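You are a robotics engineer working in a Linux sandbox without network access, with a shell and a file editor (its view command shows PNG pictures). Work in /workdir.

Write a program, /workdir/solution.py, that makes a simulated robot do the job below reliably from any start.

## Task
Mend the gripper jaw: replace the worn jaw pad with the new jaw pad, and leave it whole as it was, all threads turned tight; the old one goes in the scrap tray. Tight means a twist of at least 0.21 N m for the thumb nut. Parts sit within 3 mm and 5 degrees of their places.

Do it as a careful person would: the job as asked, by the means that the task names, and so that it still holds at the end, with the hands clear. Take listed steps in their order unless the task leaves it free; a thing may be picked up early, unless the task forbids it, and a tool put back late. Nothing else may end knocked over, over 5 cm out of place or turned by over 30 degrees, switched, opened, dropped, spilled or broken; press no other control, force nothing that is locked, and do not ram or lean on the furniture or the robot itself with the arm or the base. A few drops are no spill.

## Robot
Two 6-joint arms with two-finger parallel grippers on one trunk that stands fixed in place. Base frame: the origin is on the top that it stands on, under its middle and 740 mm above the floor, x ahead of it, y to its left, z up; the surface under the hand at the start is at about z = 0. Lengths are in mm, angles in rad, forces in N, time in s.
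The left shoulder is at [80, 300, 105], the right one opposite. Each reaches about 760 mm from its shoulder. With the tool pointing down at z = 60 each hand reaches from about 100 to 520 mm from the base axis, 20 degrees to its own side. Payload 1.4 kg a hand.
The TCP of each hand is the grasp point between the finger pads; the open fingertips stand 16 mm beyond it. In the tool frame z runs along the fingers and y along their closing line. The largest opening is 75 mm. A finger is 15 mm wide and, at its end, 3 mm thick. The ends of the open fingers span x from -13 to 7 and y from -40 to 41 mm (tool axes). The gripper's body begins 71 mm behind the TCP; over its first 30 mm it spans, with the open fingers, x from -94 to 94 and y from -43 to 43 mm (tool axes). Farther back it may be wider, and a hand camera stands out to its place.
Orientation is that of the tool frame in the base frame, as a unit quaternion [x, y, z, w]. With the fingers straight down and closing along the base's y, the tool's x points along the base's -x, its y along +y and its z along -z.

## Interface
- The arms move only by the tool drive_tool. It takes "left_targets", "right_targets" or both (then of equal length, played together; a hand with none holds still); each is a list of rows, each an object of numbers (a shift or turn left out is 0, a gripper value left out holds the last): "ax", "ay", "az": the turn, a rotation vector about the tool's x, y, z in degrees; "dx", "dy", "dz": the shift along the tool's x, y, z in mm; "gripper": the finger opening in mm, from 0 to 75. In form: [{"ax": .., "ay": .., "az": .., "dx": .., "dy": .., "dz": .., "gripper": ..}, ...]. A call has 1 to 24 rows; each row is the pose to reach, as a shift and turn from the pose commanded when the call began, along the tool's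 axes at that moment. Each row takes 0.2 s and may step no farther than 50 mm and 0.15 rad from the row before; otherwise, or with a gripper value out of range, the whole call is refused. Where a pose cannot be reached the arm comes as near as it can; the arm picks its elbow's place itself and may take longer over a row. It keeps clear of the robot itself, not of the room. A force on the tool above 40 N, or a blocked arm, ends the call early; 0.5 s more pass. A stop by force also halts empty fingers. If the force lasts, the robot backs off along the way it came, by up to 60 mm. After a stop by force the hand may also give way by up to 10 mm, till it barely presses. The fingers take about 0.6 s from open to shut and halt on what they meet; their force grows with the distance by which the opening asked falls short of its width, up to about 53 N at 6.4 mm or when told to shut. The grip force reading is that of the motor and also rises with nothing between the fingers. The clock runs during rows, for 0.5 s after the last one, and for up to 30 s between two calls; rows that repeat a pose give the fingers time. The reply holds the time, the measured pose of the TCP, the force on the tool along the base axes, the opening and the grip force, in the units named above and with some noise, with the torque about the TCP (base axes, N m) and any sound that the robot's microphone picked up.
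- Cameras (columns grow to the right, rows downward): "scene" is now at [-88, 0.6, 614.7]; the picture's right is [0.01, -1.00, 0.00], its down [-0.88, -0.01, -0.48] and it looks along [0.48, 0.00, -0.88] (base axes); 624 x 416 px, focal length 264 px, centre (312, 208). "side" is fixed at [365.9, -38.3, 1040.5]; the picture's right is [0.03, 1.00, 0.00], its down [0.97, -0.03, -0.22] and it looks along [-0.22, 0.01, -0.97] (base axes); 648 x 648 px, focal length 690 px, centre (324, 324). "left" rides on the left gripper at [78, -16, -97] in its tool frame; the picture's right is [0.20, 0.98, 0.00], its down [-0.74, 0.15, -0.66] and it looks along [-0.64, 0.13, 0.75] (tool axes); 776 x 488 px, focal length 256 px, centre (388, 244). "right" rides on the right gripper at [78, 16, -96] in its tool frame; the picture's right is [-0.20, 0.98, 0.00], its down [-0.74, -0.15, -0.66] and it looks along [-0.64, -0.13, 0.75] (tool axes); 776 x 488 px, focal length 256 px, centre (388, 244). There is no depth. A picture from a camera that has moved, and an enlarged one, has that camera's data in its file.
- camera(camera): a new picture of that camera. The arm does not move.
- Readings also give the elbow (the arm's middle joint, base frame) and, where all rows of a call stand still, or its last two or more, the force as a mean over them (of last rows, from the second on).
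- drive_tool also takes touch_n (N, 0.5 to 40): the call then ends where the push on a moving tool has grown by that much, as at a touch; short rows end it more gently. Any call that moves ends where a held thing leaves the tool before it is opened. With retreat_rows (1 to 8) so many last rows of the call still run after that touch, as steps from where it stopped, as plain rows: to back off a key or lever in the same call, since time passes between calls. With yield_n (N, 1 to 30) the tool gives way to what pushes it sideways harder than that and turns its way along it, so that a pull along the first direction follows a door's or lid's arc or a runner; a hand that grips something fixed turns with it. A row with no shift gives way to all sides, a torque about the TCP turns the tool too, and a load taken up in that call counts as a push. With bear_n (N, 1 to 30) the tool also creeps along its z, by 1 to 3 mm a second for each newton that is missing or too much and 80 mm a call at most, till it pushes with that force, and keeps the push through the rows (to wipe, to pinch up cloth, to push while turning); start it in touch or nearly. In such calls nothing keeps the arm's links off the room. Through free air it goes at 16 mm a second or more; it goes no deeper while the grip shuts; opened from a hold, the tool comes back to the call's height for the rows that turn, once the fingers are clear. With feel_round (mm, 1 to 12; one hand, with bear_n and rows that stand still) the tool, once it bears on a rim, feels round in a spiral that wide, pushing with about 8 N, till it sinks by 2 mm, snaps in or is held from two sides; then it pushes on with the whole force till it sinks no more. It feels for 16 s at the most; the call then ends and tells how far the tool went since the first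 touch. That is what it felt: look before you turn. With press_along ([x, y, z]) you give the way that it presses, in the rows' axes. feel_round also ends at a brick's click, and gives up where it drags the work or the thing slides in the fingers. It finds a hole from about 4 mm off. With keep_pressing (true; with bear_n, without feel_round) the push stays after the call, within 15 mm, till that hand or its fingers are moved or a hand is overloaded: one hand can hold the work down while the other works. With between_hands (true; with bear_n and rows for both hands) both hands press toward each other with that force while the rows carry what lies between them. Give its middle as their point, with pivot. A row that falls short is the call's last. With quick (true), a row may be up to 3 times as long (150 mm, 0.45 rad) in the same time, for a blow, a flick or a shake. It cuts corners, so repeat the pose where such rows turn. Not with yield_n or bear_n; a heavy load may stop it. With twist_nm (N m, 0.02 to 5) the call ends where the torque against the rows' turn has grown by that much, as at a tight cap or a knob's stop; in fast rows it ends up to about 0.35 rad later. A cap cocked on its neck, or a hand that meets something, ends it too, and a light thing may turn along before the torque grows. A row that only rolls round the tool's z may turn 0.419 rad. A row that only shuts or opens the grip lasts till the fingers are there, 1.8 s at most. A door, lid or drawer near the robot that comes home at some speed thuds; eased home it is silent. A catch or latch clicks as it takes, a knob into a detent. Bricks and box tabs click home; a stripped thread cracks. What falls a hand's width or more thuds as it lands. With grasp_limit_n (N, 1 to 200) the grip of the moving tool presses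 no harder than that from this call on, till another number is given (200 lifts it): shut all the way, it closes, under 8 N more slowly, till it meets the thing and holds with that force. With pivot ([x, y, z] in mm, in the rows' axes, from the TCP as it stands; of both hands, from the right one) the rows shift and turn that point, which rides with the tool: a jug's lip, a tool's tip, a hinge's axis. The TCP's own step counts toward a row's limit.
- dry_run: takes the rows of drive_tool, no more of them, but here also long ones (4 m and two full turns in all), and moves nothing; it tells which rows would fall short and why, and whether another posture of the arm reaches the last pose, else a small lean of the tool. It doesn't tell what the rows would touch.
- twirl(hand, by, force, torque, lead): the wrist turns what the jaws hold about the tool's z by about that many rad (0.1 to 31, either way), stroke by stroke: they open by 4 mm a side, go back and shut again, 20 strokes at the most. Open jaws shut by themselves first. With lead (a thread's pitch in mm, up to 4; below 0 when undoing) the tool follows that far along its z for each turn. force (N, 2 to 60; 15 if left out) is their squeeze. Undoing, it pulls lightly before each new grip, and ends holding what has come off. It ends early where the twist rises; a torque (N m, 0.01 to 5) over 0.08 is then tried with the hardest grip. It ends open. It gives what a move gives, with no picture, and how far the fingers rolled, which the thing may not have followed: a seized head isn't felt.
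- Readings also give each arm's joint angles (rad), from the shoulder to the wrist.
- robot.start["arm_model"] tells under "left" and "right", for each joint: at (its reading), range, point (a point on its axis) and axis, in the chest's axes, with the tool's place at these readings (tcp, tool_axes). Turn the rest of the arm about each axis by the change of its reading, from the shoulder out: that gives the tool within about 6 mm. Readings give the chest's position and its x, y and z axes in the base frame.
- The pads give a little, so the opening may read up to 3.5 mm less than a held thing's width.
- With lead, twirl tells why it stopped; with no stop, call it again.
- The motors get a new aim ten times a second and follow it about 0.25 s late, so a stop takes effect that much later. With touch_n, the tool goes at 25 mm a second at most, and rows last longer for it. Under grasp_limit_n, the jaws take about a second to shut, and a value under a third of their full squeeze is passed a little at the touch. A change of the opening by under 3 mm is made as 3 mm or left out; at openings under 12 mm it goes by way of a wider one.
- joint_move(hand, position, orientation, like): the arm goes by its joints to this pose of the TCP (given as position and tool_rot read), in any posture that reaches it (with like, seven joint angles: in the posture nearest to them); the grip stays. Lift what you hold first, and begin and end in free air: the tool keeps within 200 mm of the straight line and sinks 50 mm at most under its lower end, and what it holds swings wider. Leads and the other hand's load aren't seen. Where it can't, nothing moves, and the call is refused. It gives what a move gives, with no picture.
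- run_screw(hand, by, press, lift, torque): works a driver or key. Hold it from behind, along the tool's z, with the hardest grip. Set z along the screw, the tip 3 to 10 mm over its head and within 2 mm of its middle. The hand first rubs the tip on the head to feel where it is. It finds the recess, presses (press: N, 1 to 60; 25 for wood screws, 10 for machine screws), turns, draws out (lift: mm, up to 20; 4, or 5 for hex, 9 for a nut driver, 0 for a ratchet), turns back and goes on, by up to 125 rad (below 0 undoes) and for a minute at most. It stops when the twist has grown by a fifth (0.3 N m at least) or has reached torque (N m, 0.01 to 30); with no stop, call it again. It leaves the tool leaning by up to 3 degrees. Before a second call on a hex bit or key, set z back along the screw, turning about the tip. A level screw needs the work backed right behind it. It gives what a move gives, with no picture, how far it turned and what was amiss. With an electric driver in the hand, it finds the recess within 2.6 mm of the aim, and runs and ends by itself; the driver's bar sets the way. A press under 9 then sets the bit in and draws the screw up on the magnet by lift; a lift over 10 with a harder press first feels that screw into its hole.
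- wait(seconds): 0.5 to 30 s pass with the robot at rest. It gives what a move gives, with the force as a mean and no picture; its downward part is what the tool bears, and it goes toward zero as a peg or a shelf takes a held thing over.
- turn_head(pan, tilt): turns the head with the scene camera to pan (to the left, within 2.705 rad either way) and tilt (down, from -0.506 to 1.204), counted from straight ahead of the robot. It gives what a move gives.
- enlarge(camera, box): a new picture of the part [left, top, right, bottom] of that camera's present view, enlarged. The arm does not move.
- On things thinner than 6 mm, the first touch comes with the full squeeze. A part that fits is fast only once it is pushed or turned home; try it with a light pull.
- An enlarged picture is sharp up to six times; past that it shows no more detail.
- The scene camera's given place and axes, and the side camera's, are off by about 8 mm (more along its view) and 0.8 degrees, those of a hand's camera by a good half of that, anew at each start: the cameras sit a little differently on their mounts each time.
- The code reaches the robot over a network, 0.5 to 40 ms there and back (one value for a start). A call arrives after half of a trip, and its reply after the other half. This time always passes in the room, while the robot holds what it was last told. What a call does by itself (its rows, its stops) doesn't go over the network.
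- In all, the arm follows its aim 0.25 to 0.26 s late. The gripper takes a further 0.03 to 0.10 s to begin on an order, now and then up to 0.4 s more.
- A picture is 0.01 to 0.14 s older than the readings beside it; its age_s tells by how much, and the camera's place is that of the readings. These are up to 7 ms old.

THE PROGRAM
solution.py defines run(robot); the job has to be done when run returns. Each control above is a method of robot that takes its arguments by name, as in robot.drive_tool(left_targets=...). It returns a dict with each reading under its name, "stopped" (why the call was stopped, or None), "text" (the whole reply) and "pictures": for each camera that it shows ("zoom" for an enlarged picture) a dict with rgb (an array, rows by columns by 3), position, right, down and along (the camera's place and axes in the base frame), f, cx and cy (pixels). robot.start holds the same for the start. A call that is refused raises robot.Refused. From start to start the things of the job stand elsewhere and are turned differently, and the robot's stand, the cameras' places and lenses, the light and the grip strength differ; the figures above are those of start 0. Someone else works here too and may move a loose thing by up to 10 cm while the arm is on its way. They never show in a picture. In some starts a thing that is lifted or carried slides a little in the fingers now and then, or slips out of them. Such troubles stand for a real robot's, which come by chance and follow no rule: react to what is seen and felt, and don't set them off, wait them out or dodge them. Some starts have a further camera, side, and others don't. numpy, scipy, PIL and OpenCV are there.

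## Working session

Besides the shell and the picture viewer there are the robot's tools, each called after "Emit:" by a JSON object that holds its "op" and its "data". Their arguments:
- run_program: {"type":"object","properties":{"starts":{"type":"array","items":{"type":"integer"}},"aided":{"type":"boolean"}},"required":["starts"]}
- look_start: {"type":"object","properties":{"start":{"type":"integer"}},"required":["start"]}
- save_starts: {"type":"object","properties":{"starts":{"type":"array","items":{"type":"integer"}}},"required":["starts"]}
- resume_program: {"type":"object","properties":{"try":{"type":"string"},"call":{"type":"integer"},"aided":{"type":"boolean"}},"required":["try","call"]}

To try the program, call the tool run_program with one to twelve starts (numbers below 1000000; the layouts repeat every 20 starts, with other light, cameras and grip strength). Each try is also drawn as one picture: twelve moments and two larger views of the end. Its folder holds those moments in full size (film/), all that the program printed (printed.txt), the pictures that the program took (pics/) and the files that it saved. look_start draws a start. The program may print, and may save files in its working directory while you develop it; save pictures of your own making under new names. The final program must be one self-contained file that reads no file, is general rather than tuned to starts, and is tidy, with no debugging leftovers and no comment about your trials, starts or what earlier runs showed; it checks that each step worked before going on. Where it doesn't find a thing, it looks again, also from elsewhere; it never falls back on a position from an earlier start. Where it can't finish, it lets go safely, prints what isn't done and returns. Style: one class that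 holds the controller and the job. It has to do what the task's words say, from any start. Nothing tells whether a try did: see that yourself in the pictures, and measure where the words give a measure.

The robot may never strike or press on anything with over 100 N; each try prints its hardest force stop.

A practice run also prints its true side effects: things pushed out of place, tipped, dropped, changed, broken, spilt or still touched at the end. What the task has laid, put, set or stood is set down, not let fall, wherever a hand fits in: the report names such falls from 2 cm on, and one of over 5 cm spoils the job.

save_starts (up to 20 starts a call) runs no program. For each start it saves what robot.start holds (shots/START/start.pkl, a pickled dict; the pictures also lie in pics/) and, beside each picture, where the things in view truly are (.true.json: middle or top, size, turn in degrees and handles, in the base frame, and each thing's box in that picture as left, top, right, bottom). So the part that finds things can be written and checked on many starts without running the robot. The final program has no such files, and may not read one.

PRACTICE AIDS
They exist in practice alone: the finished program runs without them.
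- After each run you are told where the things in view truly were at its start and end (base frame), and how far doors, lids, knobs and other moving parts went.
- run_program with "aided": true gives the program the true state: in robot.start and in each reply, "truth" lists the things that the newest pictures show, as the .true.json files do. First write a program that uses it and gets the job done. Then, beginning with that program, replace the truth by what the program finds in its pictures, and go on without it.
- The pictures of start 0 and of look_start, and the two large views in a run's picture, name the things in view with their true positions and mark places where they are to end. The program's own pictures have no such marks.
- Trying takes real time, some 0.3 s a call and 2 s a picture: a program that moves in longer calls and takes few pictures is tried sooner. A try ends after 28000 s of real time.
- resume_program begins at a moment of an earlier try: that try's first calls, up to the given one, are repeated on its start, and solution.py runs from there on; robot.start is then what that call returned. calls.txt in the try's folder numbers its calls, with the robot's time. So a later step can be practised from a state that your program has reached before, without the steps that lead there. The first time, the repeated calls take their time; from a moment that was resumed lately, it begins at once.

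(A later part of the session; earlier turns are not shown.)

```bash
cd /workdir/dev; cat src/b_vision.py src/c_things.py
```

```text
def camera_pose(picture):
    return pose(picture['position'], rotvec(np.transpose([picture[k] for k in ('right', 'down', 'along')])))


def dulled(picture):
    """A picture with the glints on brass painted over."""
    red, green, blue = np.moveaxis(picture['rgb'], -1, 0)
    glint = (red > 245) & (green > 185) & (blue < 0.65 * green)
    return dict(picture, rgb=np.where(glint[..., None], np.uint8(PAINTS['brass']), picture['rgb']))


def project(picture, points):
    """Pixels of points that are given in the camera's frame."""
    return points[..., :2] / points[..., 2:] * picture['f'] + [picture['cx'], picture['cy']]


def shows(picture, points):
    ahead = carry(inverse(picture['pose']), points)
    pixels = project(picture, ahead)
    return (ahead[:, 2] > 0).all() and (pixels > 0).all() and (pixels < picture['rgb'].shape[1::-1]).all()


def rays(picture, pixels):
    flat = (np.asarray(pixels, float) - [picture['cx'], picture['cy']]) / picture['f']
    return np.concatenate([flat, np.ones(flat.shape[:-1] + (1,))], axis=-1)


def cast(bodies, directions):
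    """Depth and paint of what each ray from the camera meets first."""
    depth = np.full(len(directions), np.inf)
    paint = np.zeros(len(directions), int)
    for shapes, at in bodies.values():
        eye = inverse(at)[:3, 3]
        along = directions @ at[:3, :3]
        unit = along / np.linalg.norm(along, axis=1, keepdims=True)
        for shape in shapes:
            to = shape['middle'] - eye
            near = np.flatnonzero(to @ to - (unit @ to) ** 2 < shape['radius'] ** 2)
            if not len(near):
                continue
            slope = along[near] @ shape['planes'][:, :3].T
            slope[slope == 0] = 1e-12
            reach = -(shape['planes'][:, :3] @ eye + shape['planes'][:, 3]) / slope
            enter = np.where(slope < 0, reach, -np.inf).max(1)
            leave = np.where(slope > 0, reach, np.inf).min(1)
            hit = (enter < leave) & (enter > 0) & (enter < depth[near])
            depth[near[hit]], paint[near[hit]] = enter[hit], shape['paint']
    return depth, paint


def in_view(picture, bodies):
    """Some bodies, and the hands as they stood for a picture, in the camera's frame."""
    return {name: (shapes, inverse(picture['pose']) @ at)
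            for name, (shapes, at) in {**picture['hands'], **bodies}.items()}


def outline(picture, bodies, moving, spacing):
    """Points on the visible outlines of the moving bodies, in the camera's frame, with their outward
    normals in the picture and the colour contrast that is to be expected across them."""
    bodies = in_view(picture, bodies)
    found = [np.zeros((0, 6))]
    for shapes, at in (bodies[name] for name in moving):
        eye = np.append(inverse(at)[:3, 3], 1)
        for shape in shapes:
            front = shape['faces'] @ eye > 0
            ends = shape['ends'][front[:, 0] != front[:, 1]]
            if not shape['traced'] or not len(ends):
                continue
            corners = carry(at, shape['points'])
            a, b = corners[ends[:, 0]], corners[ends[:, 1]]
            length = np.linalg.norm(b - a, axis=1) * picture['f'] / np.maximum((a + b)[:, 2] / 2, 60)
            count = np.ceil(np.clip(length / spacing, 0.5, 150)).astype(int)
            edge = np.repeat(np.arange(len(ends)), count)
            share = (np.arange(len(edge)) - np.repeat(np.cumsum(count) - count, count) + 0.5) / count[edge]
            across = np.cross(a, b)[edge]
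            across *= -np.sign(across @ corners.mean(0))[:, None]
            found.append(np.column_stack([a[edge] + (b - a)[edge] * share[:, None], across[:, :2],
                                          np.full(len(edge), shape['paint'])]))
    found = np.vstack(found)
    found = found[found[:, 2] > 25]
    pixels = project(picture, found[:, :3])
    height, width = picture['rgb'].shape[:2]
    inside = ((pixels > 4) & (pixels < [width - 4, height - 4])).all(1)
    found, pixels = found[inside], pixels[inside]
    normals = found[:, 3:5] / np.linalg.norm(found[:, 3:5], axis=1, keepdims=True)
    depth, paint = (x.reshape(4, -1) for x in cast(bodies, rays(
        picture, np.vstack([pixels + k * normals for k in (-0.05, 0.05, -2.5, 2.5)]))))
    seen = ((depth[0] > found[:, 2] - 3) & (depth[1] > found[:, 2] - 0.5) & (paint[0] == found[:, 5])
            & (paint[0] != paint[1]) & (paint[2] == paint[0]) & (paint[3] == paint[1]))
    contrast = SHADES[paint[1]] - SHADES[paint[0]]
    seen &= np.linalg.norm(contrast, axis=1) > 0.4
    return found[seen, :3], normals[seen], contrast[seen]


def profiles(picture, pixels, normals, contrast, stride, half):
    """How well each place along each normal matches its expected edge, and the edge strength."""
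    blurred = picture.setdefault('blurred', {})
    if stride not in blurred:
        blurred[stride] = cv2.GaussianBlur(picture['rgb'].astype(np.float32), (0, 0), 0.65 * stride)
    steps = np.arange(-half - 2, half + 3) * stride
    lines = pixels[:, None] + steps[None, :, None] * normals[:, None] - 0.5
    sideways = (normals[:, ::-1] * [1, -1])[:, None] * 1.3 * stride
    colour = sum(cv2.remap(blurred[stride], (lines + k * sideways).astype(np.float32), None, cv2.INTER_LINEAR,
                           borderMode=cv2.BORDER_REPLICATE) for k in (-1, 0, 1)) / 3
    shade = np.log(colour + 12) @ OPPONENT.T
    jump = shade[:, 4:] - shade[:, :-4]
    size = np.linalg.norm(contrast, axis=1)[:, None]
    along = np.einsum('nsc,nc->ns', jump, contrast) / size
    agreement = np.clip(along / (np.linalg.norm(jump, axis=2) + 0.03), 0, 1)
    match = np.clip(along / (0.6 * size), 0, 1) * agreement ** 2
    strength = np.linalg.norm(colour[:, 3:-1] - colour[:, 1:-3], axis=2)
    return match, strength


def coarse_step(slope, match, spread, state, sigma):
    """The motion, sought by sampling, that puts most outline points on matching edges."""
    random = np.random.default_rng(0)
    pick = slice(None, None, 1 + len(slope) // 350)
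    slope, match = slope[pick], np.ascontiguousarray(match[pick], np.float32)
    mean, scatter = np.zeros(6), np.diag(spread ** 2) * 1.5
    for blur in (4, 3, 2.2, 1.6, 1.2, 1, 0.8):
        wide = cv2.GaussianBlur(cv2.dilate(match, np.ones((1, 2 * int(blur / 2) + 1))), (21, 1), blur)
        wide[:, [0, -1]] = 0
        tries = random.multivariate_normal(mean, scatter, 1200, method='cholesky')
        places = np.clip(tries @ slope.T + 40.5, 0, 80).astype(int)
        score = wide[np.arange(len(slope)), places].mean(1) - 0.002 * (((state + tries) / sigma) ** 2).sum(1)
        best = tries[np.argsort(score)[-40:]]
        mean, scatter = best.mean(0), 1.6 * np.cov(best.T) + np.diag(spread ** 2) * 1e-4
    return mean


def fine_step(slope, match, strength, state, sigma):
    """A robust least-squares step onto the nearest edges, the share of points that then lie on one,
    and the step's covariance."""
    index = np.arange(len(slope))
    peak = (strength[:, 1:-1] >= strength[:, :-2]) & (strength[:, 1:-1] > strength[:, 2:])
    worth = peak * match[:, 1:-1] * np.sqrt(strength[:, 1:-1]) * np.exp(-np.arange(-5, 6) ** 2 / 40)
    at = worth.argmax(1) + 1
    before, top, after = (strength[index, at + k] for k in (-1, 0, 1))
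    offset = at - 6 + np.clip(0.5 * (before - after) / np.minimum(before - 2 * top + after, -1e-6), -1, 1)
    trust = np.where((worth.max(1) > 0) & (match[index, at] > 0.15), np.minimum(2 * match[index, at], 1), 0)
    step = np.zeros(6)
    for scale in (3, 2, 1.5, 1, 1):
        weight = trust / (1 + ((offset - slope @ step) / scale) ** 2) / 9
        normal = slope.T @ (slope * weight[:, None]) + np.diag(sigma ** -2)
        step = np.linalg.solve(normal, slope.T @ (weight * offset) - state / sigma ** 2)
    found = (trust > 0) & (np.abs(offset - slope @ step) < 2)
    return step, found.sum() / max(len(found), 60), inverse(normal)


def fit(pictures, bodies, moving, frame, sigma):
    """Moves some bodies as one until their outlines lie on the pictures' edges.

    The motion is sought along and about the axes of frame, with the given standard deviations. Returns
    the motion, the share of the outline that was found in the pictures, and the motion's covariance."""
    sigma = np.asarray(sigma, float)
    state, spread = np.zeros(6), sigma
    motion, share, doubt = np.eye(4), 0.0, np.diag(sigma ** 2)
    for coarse in (True, True, False, False, False):
        moved = {name: (shapes, motion @ at if name in moving else at) for name, (shapes, at) in bodies.items()}
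        rows = []
        for picture in pictures:
            points, normals, contrast = outline(picture, moved, moving, 8 if coarse else 5)
            if len(points) < 4:
                continue
            axes = inverse(picture['pose']) @ frame @ pose(state[:3])
            pull = np.column_stack([normals, -(normals * points[:, :2]).sum(1) / points[:, 2]])
            pull *= picture['f'] / points[:, 2:]
            slope = np.hstack([pull @ axes[:3, :3], np.cross(points - axes[:3, 3], pull) @ axes[:3, :3]])
            span = 3 * np.percentile(np.linalg.norm(slope * spread, axis=1), 80)
            stride, half = (int(np.clip(np.ceil(span / 40), 1, 8)), 40) if coarse else (1, 6)
            rows.append((slope / stride, *profiles(picture, project(picture, points), normals, contrast,
                                                   stride, half)))
        if not rows:
            return np.eye(4), 0.0, np.diag(sigma ** 2)
        slope, match, strength = (np.vstack(part) for part in zip(*rows))
        if coarse:
            step, spread = coarse_step(slope, match, spread, state, sigma), spread * 0.35
        else:
            step, share, doubt = fine_step(slope, match, strength, state, sigma)
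        state = state + step
        motion = frame @ pose(state[:3], state[3:]) @ inverse(frame)
    return motion, share, doubt


def classify(rgb):
    """The paint of each pixel, with the table as the measure of the light; hue tells brown from shadows."""
    shade = np.log(rgb + 12.0) @ OPPONENT.T
    table = np.linalg.norm(shade - SHADES[PAINT['table']], axis=2) < 0.7
    if table.sum() > 500:
        shade += SHADES[PAINT['table']] - np.median(shade[table], axis=0)
    paints = np.linalg.norm((shade[:, :, None] - SHADES[:-1]) * [0.6, 1, 1], axis=3).argmin(2)
    by_hue = np.take([PAINT['table'], PAINT['brown'], PAINT['red']], np.digitize(shade[..., 1], (0.36, 1)))
    return np.where(paints == PAINT['brown'], by_hue, paints)


def top_view(picture, height):
    """The work area seen from above, as if all of it lay at this height: its points and their paints."""
    x, y = np.meshgrid(np.arange(-60, 620, GRID), np.arange(-600, 600, GRID), indexing='ij')
    points = np.dstack([x, y, np.full(x.shape, height)])
    ahead = carry(inverse(picture['pose']), points)
    ahead[..., 2] = np.maximum(ahead[..., 2], 1)
    pixels = (project(picture, ahead) - 0.5).astype(np.float32)
    seen = ((pixels >= 0) & (pixels <= np.array(picture['rgb'].shape[1::-1]) - 1)).all(2)
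    return points, np.where(seen, classify(cv2.remap(picture['rgb'], pixels, None, cv2.INTER_LINEAR)), -1)


def candidates(picture, kind, allowed):
    """The three level poses at which a patch of a thing's paint and size best stands out from its surroundings."""
    points, paints = top_view(picture, kind.level)
    mask, size = (paints == PAINT[kind.paint]).astype(np.float32), kind.size
    reach = int(np.hypot(*size) / 2 / GRID) + 8
    u, v = np.mgrid[-reach:reach + 1, -reach:reach + 1] * GRID
    yaws = [0] if size[0] == size[1] else range(-90, 90, 6)
    scores = []
    for c, s in zip(np.cos(np.radians(yaws)), np.sin(np.radians(yaws))):
        beyond = np.maximum(np.abs(c * u + s * v) - size[0] / 2, np.abs(c * v - s * u) - size[1] / 2)
        inside, around = beyond < 0, (beyond > 4) & (beyond < 16)
        scores.append(cv2.filter2D(mask, -1, (inside / inside.sum() - around / around.sum()).astype(np.float32)))
    score, best = np.max(scores, axis=0) * allowed(points), np.argmax(scores, axis=0)
    found = []
    while len(found) < 3 and score.max() > 0.15:
        peak = np.unravel_index(score.argmax(), score.shape)
        found.append(pose((*points[peak][:2], 0)) @ spin(yaws[best[peak]]))
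        score[np.linalg.norm(points - points[peak], axis=2) < min(max(size) * 0.8, 180)] = 0
    return found


def silhouette(picture, bodies, paint):
    """A measure for points that are meant to lie on a thing of this paint: 1 where the picture shows
    that paint, down to -1 at a given distance from it, and in between where known bodies hide them."""
    small = cv2.resize(picture['rgb'], None, fx=1 / 3, fy=1 / 3, interpolation=cv2.INTER_AREA)
    height, width = small.shape[:2]
    pixels = 3 * np.dstack(np.meshgrid(np.arange(width), np.arange(height))).reshape(-1, 2) + 1.5
    depth, known = (x.reshape(height, width) for x in cast(in_view(picture, bodies), rays(picture, pixels)))
    other = (classify(small) != PAINT[paint]) | (known == PAINT[paint]) | (known == PAINT['finger'])
    away = np.minimum(cv2.distanceTransform(other.astype(np.uint8), cv2.DIST_L2, 3), width) * 3 / picture['f']
    away, depth = np.pad(away, 1), np.pad(depth, 1)

    def measure(points, distance):
        ahead = np.maximum(carry(inverse(picture['pose']), points), (-np.inf, -np.inf, 1))
        column, row = np.moveaxis(np.clip(project(picture, ahead) / 3 + 1, 0, [width + 1, height + 1]), -1, 0)
        cell, far = (row.astype(int), column.astype(int)), ahead[..., 2]
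        return np.where(far < depth[cell] + 4, 1 - 2 * np.minimum(away[cell] * far / distance, 1), 0.3)
    return measure


def likely_poses(silhouettes, relief, kind, near):
    """The poses in which a thing rests low on something and fits into its silhouettes, with their scores.

    One is sought, by hill climbing, for each way that it lies flat and each that it leans; the best is first."""
    random, points, found = np.random.default_rng(0), kind.wire - kind.core, []
    arms = np.hypot(*np.abs(points).max(0)[[[1, 0, 0], [2, 2, 1]]])
    relief = cv2.erode(relief, np.ones((5, 5)))
    for roll, leans in product(np.radians(kind.rests), (False, True)):
        turns = Rotation.from_euler('yxz', random.normal((roll, 0, 0), (0.4 * leans, 0.15 * leans, 9), (900, 3)))
        places = random.normal(near, 18 + arms[2] / 6, (900, 3))
        for stride in np.geomspace(10, 0.5, 14):
            clouds = points @ turns.inv().as_matrix()
            places[:, 2] -= headroom(relief, clouds + places[:, None])
            clouds += places[:, None]
            score = np.mean([measure(clouds, 3 + 2 * stride).mean(1) for measure in silhouettes], axis=0)
            parents = np.repeat(np.argsort(clouds[..., 2].mean(1) / 300 - score)[:10], 24)
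            steps = random.normal(0, stride, (240, 7)) * random.random((240, 1)) * (np.arange(240) % 24 > 0)[:, None]
            places = places[parents] + steps[:, :3]
            turns = (Rotation.from_euler('z', steps[:, 6:] / arms[2]) * turns[parents]
                     * Rotation.from_rotvec(leans * steps[:, 3:6] / arms))
        found.append((score[parents[0]], pose(places[0], turns[0].as_matrix()) @ pose(-kind.core), leans))
    return sorted(found, key=lambda option: -option[0])


def pad_shapes(paint, width=30.0, sunk=False):
    """The solids of a rubber pad. It gets narrower in a grip, and a pocket hides its flange's sides."""
    k = width / 30
    body = [(k * x * side, y * end, z) for x, y, z in ((15, 49, 4), (15, 49, 20), (13.8, 48.6, 24.5))
            for side in (1, -1) for end in (1, -1)]
    return [block((-22 * k, 22 * k), (-56, 56), (3.7 * sunk, 4), paint), solid(body, paint),
            block((-13 * k, 13 * k), (-46.5, 46.5), (24.5, 26), paint)]


def ring(outer, inner, z, paint):
    """Four blocks round an opening; outer and inner are half sizes."""
    return [shape for k in (1, -1) for shape in (
        block((-outer[0], outer[0]), (k * inner[1], k * outer[1]), z, paint),
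        block((k * inner[0], k * outer[0]), (-inner[1], inner[1]), z, paint))]


def tray_shapes():
    rim = np.vstack([drum(x, y, 8.5, (3, 34.3), 'red')['points'] for x in (-46, 46) for y in (-76, 76)])
    walls = [rim[k * rim[:, axis] > limit] for axis, limit in ((0, 51), (1, 81)) for k in (1, -1)]
    corners = [rim[(j * rim[:, 0] > 49) & (k * rim[:, 1] > 79)] for j in (1, -1) for k in (1, -1)]
    return [solid(points, 'red') for points in walls + corners + [np.minimum(rim, (99, 99, TRAY_FLOOR))]]


def thing(shapes, paint, size, level, **handling):
    """A kind of thing: its solids (origin under its middle, length along y), and the paint, size and
    height of the patch that it shows from above."""
    return SimpleNamespace(shapes=shapes, paint=paint, size=size, level=level, **handling,
                           points=np.vstack([shape['points'] for shape in shapes]))


def part(shapes, paint, size, level, core, **handling):
    """A kind of thing that is handled.

    core: the height of the middle of a grip
    grips: for each grip its turn about the thing's length, its place across the thing, the width between the
        fingers, and how far the TCP stays short of the core; the plain grip from above is the first
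    leans, shifts: the turns of the grip about its closing line, and its places along the length
    spare: how much shallower than a plain one a grip may be
    turns: the turns about its upright axis after which the thing looks the same
    rests: the turns about its length at which it can lie flat
    squeeze: the force of the grip
    rim, play: how far above its seat it meets a rim; how far beside and above that seat it is still home"""
    return thing(shapes, paint, size, level, wire=wire(shapes, max(size) / 25 + 3), core=np.array([0, 0, core]),
                 **handling)


def pad(paint):
    return part(pad_shapes(paint), paint, (44, 112), 12, core=13,
                grips=((0, 0, 29, 9.5), (14, 0, 29, 13), (-14, 0, 29, 13), (90, 0, 25, 9.5), (-90, 0, 25, 9.5),
                       (180, 0, 43, 13)),
                leans=LEANS, shifts=(0, 39, -39), spare=10, turns=(0, 180), rests=(0, 110, 180),
                squeeze=35, rim=4, play=(1.9, 3.3))


STUD = {'left': 90, 'right': -90}
STUD_TOP, POCKET_FLOOR, BODY_TOP, FRAME_TOP, TRAY_FLOOR, PITCH = 55, 29, 33, 43, 4, 1.25
RAIL, NUT_SPAN, NUT_HOLD = 21, 27, 20
FULL_GRIP, SPARE_WIDTH = 200, 17
LEANS = (0, 10, -10, 20, -20, 28)
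NUT = part([drum(0, 0, 14, (11, 24), 'brass'), drum(0, 0, 7.6, (0, 11), 'brass')], 'brass', (26, 26), 18,
           core=17.5, grips=((0, 0, NUT_SPAN, 2.5),), leans=(0, 15, -15, 28, -28, *range(40, 321, 5)), shifts=(0,),
           spare=12, turns=range(0, 360, 30), rests=(0, 90, 180), squeeze=FULL_GRIP, rim=12, play=(3, 9.5))
THINGS = {
    'fixture': thing([block((-45, 85), (-150, 150), (0, 10), 'blue', 1.8),
                      block((-30, 30), (-125, 125), (10, POCKET_FLOOR), 'steel')]
                     + ring((29.8, 124.8), (23, 57), (POCKET_FLOOR, BODY_TOP - 0.2), 'steel')
                     + [block((30, 76), (y - 16, y + 16), (10, 23), 'steel', 2.7) for y in (45, -45)]
                     + [drum(0, y, 3.9, (BODY_TOP, 54.5), 'steel') for y in STUD.values()],
                     'blue', (130, 300), 10),
    'leaflet': thing([block((x, 195), (-220, 220), (0, 2 * x + 10), 'steel', traced=False) for x in range(0, 135, 10)],
                     'steel', (20, 420), 0),
    'tray': thing(tray_shapes(), 'red', (110, 170), 18),
    'frame': part(ring((26, 110), (16, 50), (0, 10), 'black'), 'black', (52, 220), 8,
                  core=5, grips=((0, 0, 52, 14), (0, RAIL, 10, 14), (0, -RAIL, 10, 14), (90, 0, 10, 14),
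                                 (-90, 0, 10, 14)), leans=LEANS, shifts=(0, 30, -30, 70, -70),
                  spare=2, turns=(0, 180), rests=(0,), squeeze=FULL_GRIP, rim=22, play=(3, 5)),
    'worn pad': pad('brown'), 'new pad': pad('orange'),
    'left nut': NUT, 'right nut': NUT}
SEATS = {'worn pad': (0, 0, POCKET_FLOOR), 'new pad': (0, 0, POCKET_FLOOR), 'frame': (0, 0, BODY_TOP),
         'left nut': (0, STUD['left'], FRAME_TOP), 'right nut': (0, STUD['right'], FRAME_TOP)}


def relabelled(name, at, former):
    """Of the poses that look alike: a nut's with a level x axis, a frame's that is most like its former."""
    core = THINGS[name].core
    if THINGS[name] is NUT:
        turn = spin(np.degrees(np.arctan2(at[0, 2], -at[1, 2]))) @ pose(turn=(np.radians(tilt(at)), 0, 0))
        return pose(carry(at, core)) @ turn @ pose(-core)
    if name == 'frame' and at[2, 2] < 0:
        at = at @ pose(2 * core, (0, np.pi, 0))
    return at @ spin(180 * (at[:3, 1] @ former[:3, 1] < 0))


def is_plain(name, grasp):
    """Whether a grasp comes from a thing's top, over its middle."""
    return slant(grasp) < 35 and (np.abs(carry(inverse(grasp), THINGS[name].core)[:2]) < (20, 10)).all()


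def grasp_of(kind, grip, turn=0, shift=0, lean=0):
    """The tool's pose in a thing's frame."""
    side, across, _, short = grip
    return (spin(turn) @ pose(kind.core + (across, shift, 0), (0, np.radians(side), 0))
            @ downward((0, 0, 0), 90, lean) @ pose((0, 0, -short)))


def withdrawn(kind, tool):
    """The tool's pose after it has drawn back from a thing that it laid down askew."""
    return pose(tool[:3, 2] * (-45, -45, -45 if kind is NUT else -4)) @ tool


HANDS = ('left', 'right')
JOINTS = [0, 1, 3, 4, 5, 6]
# Errors of an arm's readings: six joint offsets, two sags, the base's place, and play at the tool.
PLAY = np.array([0.7, 0.7, 0.7, 0.005, 0.005, 0.005])
ERROR = np.r_[0, -0.025, 0, 0, 0, 0, 0.025, 0.015, np.zeros(9)]
ERROR_SIGMA = np.r_[0.02, 0.015, 0.02, 0.025, 0.04, 0.06, 0.008, 0.008, 14, 12, 3, PLAY]
# Balls (x, y, z, radius) in the tool's frame that cover the hand.
HAND_BALLS = np.array([[0, 0, 0, 42], [75, 0, -100, 45], [-44, 0, -85, 65], [-44, 0, -170, 85]])
POST, FOOT = (-15, 0), (40, 105)
GRID = 3.0
CRUISE = 98
SWEEP = 97
THREAD_START = 49.7
TIGHT, FIRM = 0.21, 0.35
CLEARANCE = 14
# The way of the hand, ahead and up, that rolls a pad from its head onto its side.
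ROLLING = ((0, 0), (8, 0), (18, 12), (33, 20), (60, 20))
# How far a thing may be from where it is thought to be: shifts and turns in its own axes.
SEATED = (1.5, 1.5, 0.4, 0.004, 0.004, 0.015)
NEAR = (4, 4, 2, 0.015, 0.015, 0.04)
WIDE = (8, 8, 4, 0.03, 0.03, 0.06)
SHIFTED = (2, 2, 2, 0.01, 0.01, 0.01)
FLAT = (5, 5, 1.2, 0.01, 0.01, 0.15)
ASKEW = (3, 3, 3, 0.06, 0.06, 0.06)
CLEARING = [('left nut', 'on the table'), ('right nut', 'on the table'), ('frame', 'on the table')]
MENDING = [('worn pad', 'in the tray'), ('new pad', 'home'), ('frame', 'home'),
           ('left nut', 'home'), ('left nut', 'run down'), ('right nut', 'home'), ('right nut', 'run down'),
           ('right nut', 'snug'), ('left nut', 'tight'), ('right nut', 'tight')]
```

```bash
cd /workdir/dev; cat src/d_control.py
```

```text
class Mender:
    def __init__(self, robot):
        self.robot = robot
        self.now = robot.start
        self.arms = robot.start['arm_model']
        self.chest = pose(robot.start['chest position'], np.transpose(robot.start['chest axes']))
        self.mount = {hand: inverse(self.read(hand)) @ camera_pose(robot.start['pictures'][hand])
                      for hand in HANDS}
        self.head_error = np.eye(4)
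        self.error = {hand: ERROR for hand in HANDS}
        self.doubt = {hand: np.diag(ERROR_SIGMA ** 2) for hand in HANDS}
        self.lying = {}
        self.bare = np.zeros(MAP_SIZE, np.uint8)
        self.held = {}
        self.span = {hand: NUT_SPAN for hand in HANDS}
        self.active = None
        self.drag = {}
        self.turned = set()
        self.tries = 0

    # ---- The arms

    def call(self, control, **arguments):
        try:
            reply = getattr(self.robot, control)(**arguments)
        except self.robot.Refused as refusal:
            raise RuntimeError(f'the robot refused a call: {refusal}') from refusal
        if 'left_position' in reply:
            self.now = reply
        return reply

    def read(self, hand):
        return pose(self.now[hand + '_position'], Rotation.from_quat(self.now[hand + '_tool_rot']).as_matrix())

    def joints(self, hand):
        return np.array(self.now[hand + '_joint angles'])[JOINTS]

    def width(self, hand):
        return self.now[hand + '_gripper_width']

    def base(self, hand):
        return carry(self.chest, self.arms[hand]['point'][0])[:2]

    def bearing(self, hand, point):
        """The direction from the arm's base to a point, in degrees."""
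        x, y = point[:2] - self.base(hand)
        return np.degrees(np.arctan2(y, x))

    def chain(self, hand, joints):
        """The tool's pose as it reads at these joint angles, its Jacobian, and how the errors move it."""
        arm, at, points, axes = self.arms[hand], self.chest, [], []
        for index, angle in zip(JOINTS, joints):
            axis = np.array(arm['axis'][index]) / np.linalg.norm(arm['axis'][index])
            point = np.array(arm['point'][index])
            points.append(carry(at, point))
            axes.append(at[:3, :3] @ axis)
            at = at @ pose(point, axis * (angle - arm['at'][index])) @ pose(-point)
        at = at @ pose(arm['tcp'], rotvec(np.transpose(arm['tool_axes'])))
        points, axes = np.array(points), np.array(axes)
        jacobian = np.vstack([np.cross(axes, at[:3, 3] - points).T, axes.T])
        load = (np.cross((points[4] + at[:3, 3]) / 2 - points, [0, 0, -1]) * axes).sum(1) / 300
        return at, jacobian, np.hstack([jacobian, (jacobian * load)[:, 1:3], np.eye(6)[:, :3], np.eye(6)])

    def tool(self, hand):
        """Where the tool truly is."""
        return nudge(self.read(hand), self.chain(hand, self.joints(hand))[2] @ self.error[hand])

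    def solve(self, hand, goal, joints):
        """The joint angles that bring the tool to goal, the readings' error there, and the miss."""
        weight = np.array([1, 1, 1, 200, 200, 200])
        for _ in range(25):
            at, jacobian, effect = self.chain(hand, joints)
            miss = gap(nudge(at, effect @ self.error[hand]), goal) * weight
            if np.linalg.norm(miss) < 0.05:
                break
            slope = jacobian * weight[:, None]
            step = np.linalg.solve(slope.T @ slope + 25 * np.eye(6), slope.T @ miss)
            joints = joints + step / max(1, np.abs(step).max() / 0.4)
        return joints, effect @ self.error[hand], np.linalg.norm(miss)

    def posture(self, hand, goal):
        """Joint angles that come near a pose, with the elbow up and the wrist above the fingers."""
        axes, bearing = self.arms[hand]['axis'], self.bearing(hand, carry(goal, HAND_BALLS[3, :3]))
        roll = wrap(heading(goal) - bearing - 180)
        return np.array([np.radians(bearing) * np.sign(axes[0][2]), 0.3, 1.7, 1.1, np.pi / 2,
                         np.radians(roll) * np.sign(axes[6][2])])

    def tipped(self, hand, goal):
        """A pose, tipped about the TCP as far as it takes to keep the wrist's pitch within its range."""
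        for _ in range(6):
            joints = self.solve(hand, goal, self.posture(hand, goal))[0]
            excess = joints[3] - self.arms[hand]['range'][JOINTS[3]][1] + 0.04
            if excess < 0.01:
                break
            goal = nudge(goal, np.r_[0, 0, 0, -min(0.7 * excess, 0.15) * self.chain(hand, joints)[1][3:, 3]])
        return goal

    def ease(self, hand, goal):
        """How far a pose stays from the joints' limits, the head's post and the arms' feet; at -1 it is barred."""
        joints = self.posture(hand, goal)
        if abs(joints[5]) > 2.35:
            return -1.0
        joints, _, miss = self.solve(hand, goal, joints)
        low, high = np.array(self.arms[hand]['range'])[JOINTS].T
        balls, radii = carry(goal, HAND_BALLS[:, :3])[:, :2], HAND_BALLS[:, 3]
        post = min(*np.linalg.norm(balls - POST, axis=1) - radii - 30,
                   *np.linalg.norm(np.linspace(self.base(hand), balls[3], 12) - POST, axis=1) - 85)
        base = self.base('left' if goal[1, 3] > 0 else 'right')
        foot = min(*np.linalg.norm(balls - base, axis=1) - radii - 45,
                   np.linalg.norm(np.maximum(np.abs(balls[0] - base) - FOOT, 0)) - 32)
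        return -1.0 if miss > 1 or post < 0 else min(*(joints - low), *(high - joints), post / 100, foot / 100)

    def rows(self, hand, steps, control='drive_tool', **options):
        """Drives by poses that are given in the frame of the present command."""
        opening = {'gripper': options.pop('gripper')} if 'gripper' in options else {}
        rows, turn = [], np.zeros(3)
        for step in steps:
            short = rotvec(step)
            long = short * (1 - 2 * np.pi / max(np.linalg.norm(short), 0.1))
            turn = min(short, long, key=lambda option: np.linalg.norm(option - turn))
            rows.append(dict(zip(('dx', 'dy', 'dz', 'ax', 'ay', 'az'),
                                 np.r_[step[:3, 3], np.degrees(turn)].tolist()), **opening))
        return self.call(control, **{hand + '_targets': rows}, **options)

    def steps(self, hand, path):
        """Turns poses of the true tool into steps from the present command."""
        joints, back = self.joints(hand), inverse(self.read(hand))
        for goal in path:
            joints, error, _ = self.solve(hand, goal, joints)
            yield back @ nudge(goal, -error)

    def follow(self, hand, path, **options):
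        """Leads the true tool through these poses; returns why it stopped early, if it did."""
        while path:
            steps, reached = [np.eye(4)], 0
            for goal in self.steps(hand, path[:24]):
                start, step = steps[-1], gap(steps[-1], goal)
                parts = int(np.ceil(max(np.linalg.norm(step[:3]) / 45, np.linalg.norm(step[3:]) / 0.149, 1)))
                if len(steps) + parts > 25 and reached:
                    break
                steps += [nudge(start, step * (k + 1) / parts) for k in range(parts)]
                reached += 1
            reply, path = self.rows(hand, steps[1:25], **options), path[reached:]
            if reply['stopped'] or 'out of reach' in reply['text']:
                return reply['stopped'] or 'out of reach'
        return None

    def reaches(self, hand, goal, margin):
        """Asks the robot whether the hand, as far open as it is, can come down to a pose and all round it."""
        path = self.route(hand, raised(goal, 45))
        path = path[::1 + len(path) // 14] + [raised(goal, 45)]
        path += [pose((x * margin, y * margin, z)) @ goal
                 for z in (20, -2) for x, y in ((1, 0), (0, 1), (-1, 0), (0, -1))]
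        return 'fall short' not in self.rows(hand, self.steps(hand, path), 'dry_run')['text']

    def line(self, hand, goal, stride=25, **options):
        start = self.tool(hand)
        step = gap(start, goal)
        count = int(np.ceil(max(np.linalg.norm(step[:3]) / stride, np.linalg.norm(step[3:]) / 0.12, 1)))
        return self.follow(hand, [nudge(start, step * (k + 1) / count) for k in range(count)], **options)

    def settle(self, hand, goal, within, tries=4, **options):
        """Goes to a pose, and corrects what friction leaves over; tells whether nothing was in the way."""
        for _ in range(tries):
            tool = self.tool(hand)
            miss = gap(tool, goal)
            shift, turn = np.linalg.norm(miss[:3] * [1, 1, 0.6]), np.degrees(np.linalg.norm(miss[3:]))
            if shift < within and turn < within:
                break
            if (self.line(hand, nudge(tool, miss * np.repeat([0.7 if shift < 4 else 1, turn > 0.8], 3)), **options)
                    or self.now[hand + '_force'][2] > 10):
                return False
        return True

    def rise(self, hand, height, **options):
        for _ in range(3):
            start = self.tool(hand)
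            lifts = np.linspace(0, height - start[2, 3], 2 + int(abs(height - start[2, 3]) / 25))[1:]
            if lifts[-1] < 3 or self.follow(hand, [self.tipped(hand, raised(start, by)) for by in lifts], **options):
                break

    def route(self, hand, goal):
        """A way over everything to a pose: straight, but round the arm's base and within the roll's range."""
        height = max(self.carrying_height(hand), self.carrying_height(hand, goal), goal[2, 3])
        start, base = self.tool(hand), self.base(hand)
        ends = []
        for at in (start, goal):
            wrist, tip = self.bearing(hand, carry(at, HAND_BALLS[3, :3])), self.bearing(hand, at[:3, 3])
            roll = wrap(heading(at) - wrist - 180) + wrap(wrist - tip)
            ends.append(np.r_[at[:2, 3], np.linalg.norm(at[:2, 3] - base), roll,
                              rotvec(inverse(downward(at[:3, 3], heading(at))) @ at)])
        swing = abs(self.bearing(hand, start[:3, 3]) - self.bearing(hand, goal[:3, 3]))
        step = ends[1] - ends[0]
        count = int(np.ceil(max(np.linalg.norm(step[:2]) / 28, (swing + abs(step[3])) / 7.5, 2)))
        path = []
        for share in np.arange(1, count + 1) / count:
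            now = ends[0] + step * share
            out = now[:2] - base
            point = base + out * max(1, min(now[2], 230) / np.linalg.norm(out))
            path.append(downward((*point, height), self.bearing(hand, point) + 180 + now[3]) @ pose(turn=now[4:]))
        path[:-1] = [self.before_leaflet(hand, at) for at in path[:-1]]
        return [self.tipped(hand, at) for at in path + ([goal] if abs(goal[2, 3] - height) > 2 else [])]

    def bulk(self, hand):
        """Points on the hand and its load, in the tool's frame."""
        if hand not in self.held:
            return hand_points(40)
        name, offset = self.held[hand]
        return np.vstack([hand_points(40), carry(offset, THINGS[name].wire)])

    def before_leaflet(self, hand, tool):
        """A pose, drawn back as far as it takes to keep the hand and its load off the leaflet."""
        if 'leaflet' not in self.lying:
            return tool
        leaflet = self.lying['leaflet']
        x, y, z = carry(inverse(leaflet) @ tool, self.bulk(hand)).T
        return pose(-leaflet[:3, 0] * max(0, (x + 10 - z / 2 - np.maximum(np.abs(y) - 230, 0)).max())) @ tool

    def cruise(self, hand, goal, **options):
        """Goes over everything to a pose; tells whether it got there."""
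        self.rise(hand, self.carrying_height(hand))
        path = self.route(hand, goal)
        self.follow(hand, path, **options)
        return np.linalg.norm(gap(self.tool(hand), path[-1]) * np.repeat([1, 100], 3)) < 30

    def carrying_height(self, hand, tool=None):
        """The TCP's height at which the hand and its load, turned as in this pose, pass over everything."""
        tool = self.tool(hand) if tool is None else tool
        top = max([STUD_TOP] + [self.corners(name)[:, 2].max() for name in SEATS if name in self.lying])
        return max(0 if hand in self.held else CRUISE, top + CLEARANCE - (self.bulk(hand) @ tool[2, :3]).min())

    def over(self, hand, goal):
        """The pose at the carrying height over a pose of the tool."""
        return raised(goal, max(0, self.carrying_height(hand, goal) - goal[2, 3]))

    def use(self, hand):
        """Clears the other hand out of the way."""
        if self.active not in (None, hand):
            self.rest(self.active)
        self.active = hand

    def rest(self, hand, bearing=50):
        """Takes the hand aside; where the robot itself bars the straight way, the arm goes by its joints."""
        bearing *= np.sign(self.base(hand)[1])
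        goal = downward(carry(pose((*self.base(hand), 0)) @ spin(bearing), (215, 0, 115)), bearing + 180)
        if not (self.cruise(hand, goal) or self.cruise(hand, goal)):
            self.call('joint_move', hand=hand, position=goal[:3, 3].tolist(),
                      orientation=Rotation.from_matrix(goal[:3, :3]).as_quat().tolist(),
                      like=np.insert(self.posture(hand, goal), 2, 0).tolist())
        self.active = None

    def grip(self, hand, opening, force=FULL_GRIP):
        self.rows(hand, [np.eye(4)], gripper=opening, grasp_limit_n=force)

    def gripped(self, hand):
        return -6 < self.width(hand) - self.span[hand] < 3.5

    def release(self, hand):
        self.grip(hand, self.span[hand] + SPARE_WIDTH)

    def press(self, hand, force, **options):
        """Presses straight down till the tool sinks no more."""
        for _ in range(1 if options else 9):
            start = self.tool(hand)
            self.rows(hand, [np.eye(4)] * 7, bear_n=force, press_along=(-start[2, :3]).tolist(), **options)
            if self.now['stopped'] or self.tool(hand)[2, 3] > start[2, 3] - 3:
                break

    def unload(self, hand):
        """Gives way to the force on the tool, so that the hand does not jump when it opens."""
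        for _ in range(2):
            force = np.array(self.now[hand + '_force'])
            if np.linalg.norm(force) > 5:
                self.line(hand, pose(force * min(0.7, 12 / np.linalg.norm(force))) @ self.tool(hand))
```

```bash
cd /workdir/dev; cat src/e_seeing.py
```

```text
    # ---- Seeing

    def place(self, name):
        """Where a thing is, lying or held."""
        if name in self.lying:
            return self.lying[name]
        return next(self.holding(hand) for hand in self.held if self.held[hand][0] == name)

    def corners(self, name):
        return carry(self.place(name), THINGS[name].points)

    def seat(self, name):
        return self.lying['fixture'] @ pose(SEATS[name])

    def solids(self, name, at):
        if 'pad' not in name:
            return THINGS[name].shapes
        squeezed = [self.width(hand) + 0.25 for hand in self.held if self.held[hand][0] == name]
        return pad_shapes(THINGS[name].paint, np.clip(min(squeezed + [30]), 28.5, 30), self.is_home(name, at))

    def bodies(self):
        names = list(self.lying) + [name for name, _ in self.held.values()]
        return {name: (self.solids(name, self.place(name)), self.place(name)) for name in names}

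    def relief(self, *without):
        """A map of the heights of the robot's feet and of the lying things, but for the named ones."""
        feet = [drum(0, 0, 20, (0, 500), 'black'), drum(0, 0, 50, (0, 30), 'black')]
        for base in map(self.base, HANDS):
            feet += [block(*zip(base - FOOT, base + FOOT), (0, 5), 'black'), drum(*base, 40, (0, 100), 'black')]
        solids = [shape['points'] for shape in feet]
        solids += [carry(at, shape['points']) for name, at in self.lying.items() if name not in without
                   for shape in THINGS[name].shapes]
        heights = np.zeros(MAP_SIZE, np.float32)
        for points in sorted(solids, key=lambda points: points[:, 2].max()):
            cover(heights, points, points[:, 2].max())
        return heights

    def place_camera(self, camera, pictures):
        for picture in pictures:
            picture['hands'] = {hand: (finger_shapes(self.width(hand)), self.tool(hand)) for hand in HANDS}
            picture['pose'] = (self.tool(camera) @ self.mount[camera] if camera in HANDS
                               else self.head_error @ camera_pose(picture))
        return pictures

    def snap(self, camera):
        return self.place_camera(camera, [dulled(self.call('camera', camera=camera)['pictures'][camera])])[0]

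    def zoom(self, camera, whole, points):
        """An enlarged picture of the part of a view that holds these points."""
        ahead = carry(inverse(whole['pose']), points)
        ahead[:, 2] = np.maximum(ahead[:, 2], 20)
        size = np.array(whole['rgb'].shape[1::-1])
        pixels = np.clip(project(whole, ahead), 0, size)
        half = size / 2 * np.clip(((np.ptp(pixels, axis=0) + 24) / size).max(), 1 / 6, 0.7)
        middle = np.clip((pixels.min(0) + pixels.max(0)) / 2, half, size - half)
        box = np.r_[middle - half, middle + half].round().astype(int).tolist()
        close = self.call('enlarge', camera=camera, box=box)['pictures']['zoom']
        return dict(dulled(close), pose=whole['pose'], hands=whole['hands'])

    def calibrate(self, hand):
        """Finds how the camera sits on the hand, from the outline of the fingers."""
        for bearing in (50, 70, 30):
            self.rest(hand, bearing)
            whole, tool = self.snap(hand), self.tool(hand)
            fingers = finger_shapes(self.width(hand))
            close = self.zoom(hand, whole, carry(tool, np.vstack([shape['points'] for shape in fingers[1:5:2]])))
            motion, share, _ = fit([whole, close], {hand: (fingers, tool)}, [hand], whole['pose'],
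                                   (5, 5, 5, 0.005, 0.005, 0.005))
            if share > 0.8:
                self.mount[hand] = inverse(motion @ tool) @ whole['pose']
                return
        raise RuntimeError(f'the {hand} camera does not show its fingers clearly')

    def register(self, camera, pictures):
        """Corrects the camera's place by where its pictures show the fixture."""
        if camera not in HANDS:
            eye = pictures[0]['pose']
            motion, share, _ = fit(pictures, self.bodies(), ['fixture'], eye, (6, 6, 10, 0.008, 0.008, 0.012))
            if share > 0.5:
                self.head_error = inverse(motion) @ self.head_error
            self.place_camera(camera, pictures)
            return share > 0.5
        tool, effect = self.tool(camera), self.chain(camera, self.joints(camera))[2]
        doubt = self.doubt[camera] + np.diag(np.r_[np.zeros(11), PLAY ** 2])
        expected = effect @ doubt @ effect.T
        for leeway in (2, 4):
            motion, share, noise = fit(pictures, self.bodies(), ['fixture'], pose(tool[:3, 3]),
                                       leeway * np.sqrt(np.diag(expected)))
            if share > 0.68:
                gain = doubt @ effect.T @ inverse(expected + noise)
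                self.error[camera] = self.error[camera] + gain @ gap(tool, inverse(motion) @ tool)
                self.doubt[camera] = doubt - gain @ effect @ doubt
                self.place_camera(camera, pictures)
                break
        return share > 0.68

    def look(self, camera, name, margin=0):
        """A whole and an enlarged picture of a thing, placed by the fixture as far as it shows."""
        whole = self.snap(camera)
        points = np.vstack([self.corners(name) + step * margin for step in (*np.eye(3), *-np.eye(3))])
        pictures = [whole, self.zoom(camera, whole, points)]
        self.register(camera, pictures)
        return pictures

    def match(self, name, pictures, guesses):
        """Fits a thing from one guess of pose and leeway after another; returns the best share and pose."""
        fits = []
        for at, sigma in guesses:
            axes = pose(carry(at, THINGS[name].core)) @ spin(heading(at)) if name in SEATS.keys() & self.lying else at
            motion, share, _ = fit(pictures, {**self.bodies(), name: (self.solids(name, at), at)}, [name], axes, sigma)
            fits.append((share, motion @ at))
            if share > 0.8:
                break
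        return max(fits, key=lambda option: option[0])

    def refit(self, name, pictures, sigma=NEAR, least=0.55):
        """Measures anew where a lying thing is; tells whether it was seen there."""
        share, at = self.match(name, pictures, [(self.lying[name], sigma)])
        if share > least:
            self.lying[name] = at
        return share > least

    def may_hold(self, name, points):
        """Which points of a top view may belong to a thing: none on the robot, the leaflet or the thing's twin."""
        if 'leaflet' not in self.lying:
            return points[..., 0] < 400
        x, y, _ = np.moveaxis(carry(inverse(self.lying['leaflet']), points), -1, 0)
        allowed = ((x < 10) | (np.abs(y) > 240 + x)) & (points[..., 0] > 0)
        if name == 'frame':
            allowed &= lookup(self.relief(*self.lying), points) == 0
        for other, at in self.lying.items():
            if other != name and THINGS[other] is THINGS[name]:
                allowed &= np.linalg.norm((points - at[:3, 3])[..., :2], axis=-1) > 22 + at[2, 3] * 0.8
        return allowed

    def sightings(self, name, whole):
        """The level poses at which a picture shows a patch like a thing's."""
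        kind = THINGS[name]
        middle = pose(-(kind.points.min(0) + kind.points.max(0)) / 2 * [1, 1, 0])
        return [at @ middle for at in candidates(whole, kind, lambda points: self.may_hold(name, points))]

    def note_bare(self):
        """Notes where the head sees the bare table."""
        points, paints = top_view(self.snap('scene'), 0)
        table = cv2.medianBlur((paints == PAINT['table']).astype(np.uint8), 5)
        self.bare[tuple(cells(points[table > 0]).T)] = 1

    def locate_leaflet(self):
        """Finds the foot of the leaflet behind the fixture; if none shows, that room is kept clear."""
        def behind(points):
            x, y, _ = np.moveaxis(carry(inverse(self.lying['fixture']), points), -1, 0)
            return (x > 90) & (np.abs(y) < 200)

        feet = [at for at in candidates(self.snap('scene'), THINGS['leaflet'], behind) if abs(heading(at)) < 35]
        self.lying['leaflet'] = feet[0] @ pose((-20, 0, 0)) if feet else self.lying['fixture'] @ pose((100, 0, 0))

    def search(self, name, camera):
        """Seeks a thing that stands on the table where it was, and then in all that a camera shows of the work area."""
        kind, whole, best = THINGS[name], self.snap(camera), 0.45
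        for at in ([self.lying[name]] if name in self.lying else []) + self.sightings(name, whole):
            if best < 0.8 and shows(whole, carry(at, kind.points)):
                pictures = [self.zoom(camera, whole, carry(at, kind.points))]
                for sigma in ((9, 9, 10 if name == 'fixture' else 4, 0.015, 0.015, 0.08), NEAR):
                    share, at = self.match(name, pictures, [(at, sigma)])
                if share > best:
                    eye, sight = whole['pose'][:3, 3], at[:3, 3] - whole['pose'][:3, 3]
                    best, self.lying[name] = share, pose(eye - sight * eye[2] / sight[2]) @ spin(heading(at))
        return best > 0.45

    def viewpoints(self, point):
        """The nearest hand, and poses from which its camera sees a point from different sides."""
        hand = min(HANDS, key=lambda hand: np.linalg.norm(self.base(hand) - point[:2]))
        leaflet = self.lying['leaflet']
        point = carry(leaflet, np.minimum(carry(inverse(leaflet), point), (-40, np.inf, np.inf)))
        out = np.maximum(point[:2], (170, -np.inf)) - self.base(hand)
        middle = self.base(hand) + out / np.linalg.norm(out) * np.clip(np.linalg.norm(out), 240, 450)
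        eyes = [downward((*middle, 125), self.bearing(hand, middle) + 180 + roll) @ pose((45, 0, 0))
                for roll in (-90, 0, 90)]
        return hand, [eye for eye in eyes if self.ease(hand, eye) > 0]

    def weigh(self, name, views, at, sigma):
        """Fits a thing to the hand's views at once; returns how well it then fits each view, and its pose."""
        at = self.match(name, sum(views[1:], []), [(at, sigma)])[1]
        return np.mean([self.match(name, pictures, [(at, SHIFTED)])[0] for pictures in views]), at

    def examine(self, name, guess):
        """Looks at a place from the head and from several sides; tells whether a thing lies there, any way up."""
        hand, eyes = self.viewpoints(guess[:3, 3])
        if not eyes:
            return False
        kind, former, relief = THINGS[name], self.lying.pop(name), self.relief(name)
        others, views, silhouettes = self.bodies(), [], []
        known = [(at, sigma) for at, sigma in ((self.seat(name), SEATED), (former, NEAR))
                 if np.linalg.norm(gap(at, guess)[:2]) < 70]
        for camera, eye in [('scene', None)] + [(hand, eye) for eye in eyes]:
            self.lying[name] = guess
            if camera == hand:
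                self.use(hand)
                self.cruise(hand, eye, gripper=75)
            views.append(self.look(camera, name, margin=35))
            silhouettes.append(silhouette(views[-1][1], others, kind.paint))
            poses = likely_poses(silhouettes, relief, kind, carry(guess, kind.core))
            if poses[0][0] > 0.4 and np.linalg.norm(gap(poses[0][1], guess)[:2]) < 70:
                guess = poses[0][1]
            elif camera == hand and not known:
                break
        self.use(None)
        fits = [(0.55, former)] + [self.weigh(name, views, *option) for option in known]
        for _, at, leans in poses:
            share, at = self.weigh(name, views, at, ASKEW if leans else FLAT)
            hovering = abs(headroom(cv2.erode(relief, np.ones((5, 5))), carry(at, kind.wire)))
            fits.append((share - np.clip(hovering / 25 - 0.1, 0.02, 0.15), at))
        merit, at = max(fits, key=lambda option: option[0])
        self.lying[name] = relabelled(name, at, former)
        return merit > 0.55

    def trace(self, name, camera):
        """Seeks a part that may have tumbled, wherever a camera shows its paint and where it was, nearest first."""
        self.use(None)
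        former = self.lying[name]
        places = self.sightings(name, self.snap(camera)) + [former]
        places.sort(key=lambda at: 60 if at is former else np.linalg.norm(gap(at, former)[:2]))
        return any(self.examine(name, at) for at in places)

    def find(self, name, seek):
        """Seeks a thing from the head and from the hands, with the arms in different places."""
        for bearing in (None, 50, 85, 0):
            for hand in HANDS:
                if bearing is not None and hand not in self.held:
                    self.rest(hand, bearing)
            if any(seek(name, camera) for camera in ('scene', *HANDS)):
                return
        raise RuntimeError(f'the {name} was not found')

    def is_there(self, name):
        """Whether the head sees a part where it was."""
        former = self.lying[name]
        share, at = self.match(name, self.look('scene', name), [(former, NEAR)])
        return share > 0.5 and np.linalg.norm(gap(former, at)[:2]) < 8

    def review(self, names):
        """Sees whether these things still lie where they did, and seeks the others; returns those not seen."""
        self.use(None)
        return [name for name in names if not (self.search(name, 'scene') if name == 'tray'
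                                               else self.is_there(name) or self.trace(name, 'scene'))]

    def anchor(self):
        """Looks at the fixture from each hand; an offset that both arms share is one of the fixture's place."""
        for hand in HANDS:
            for roll in (SWEEP, -SWEEP):
                self.cruise(hand, self.on_stud(hand, CRUISE - NUT_HOLD, roll), gripper=self.span[hand] + SPARE_WIDTH)
                self.look(hand, 'fixture')
            self.note_bare()
            self.rest(hand)
        shared = np.zeros(len(ERROR))
        shared[8:10] = np.mean([self.error[hand][8:10] for hand in HANDS], axis=0)
        self.error = {hand: error - shared for hand, error in self.error.items()}
        self.lying = {name: pose(-shared[8:11]) @ at for name, at in self.lying.items()}
        self.head_error = pose(-shared[8:11]) @ self.head_error

    def survey(self):
        for hand in HANDS:
            tool = self.tool(hand)
            self.line(hand, pose((270, tool[1, 3], 115), tool[:3, :3]))
        for hand in HANDS:
            self.calibrate(hand)
        self.call('turn_head', pan=0, tilt=1.1)
        self.find('fixture', self.search)
        self.lying.update({name: self.seat(name) for name in SEATS if name != 'new pad'})
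        self.look('scene', 'fixture')
        self.anchor()
        self.note_bare()
        self.locate_leaflet()
        self.find('tray', self.search)
        self.find('new pad', self.search)
```

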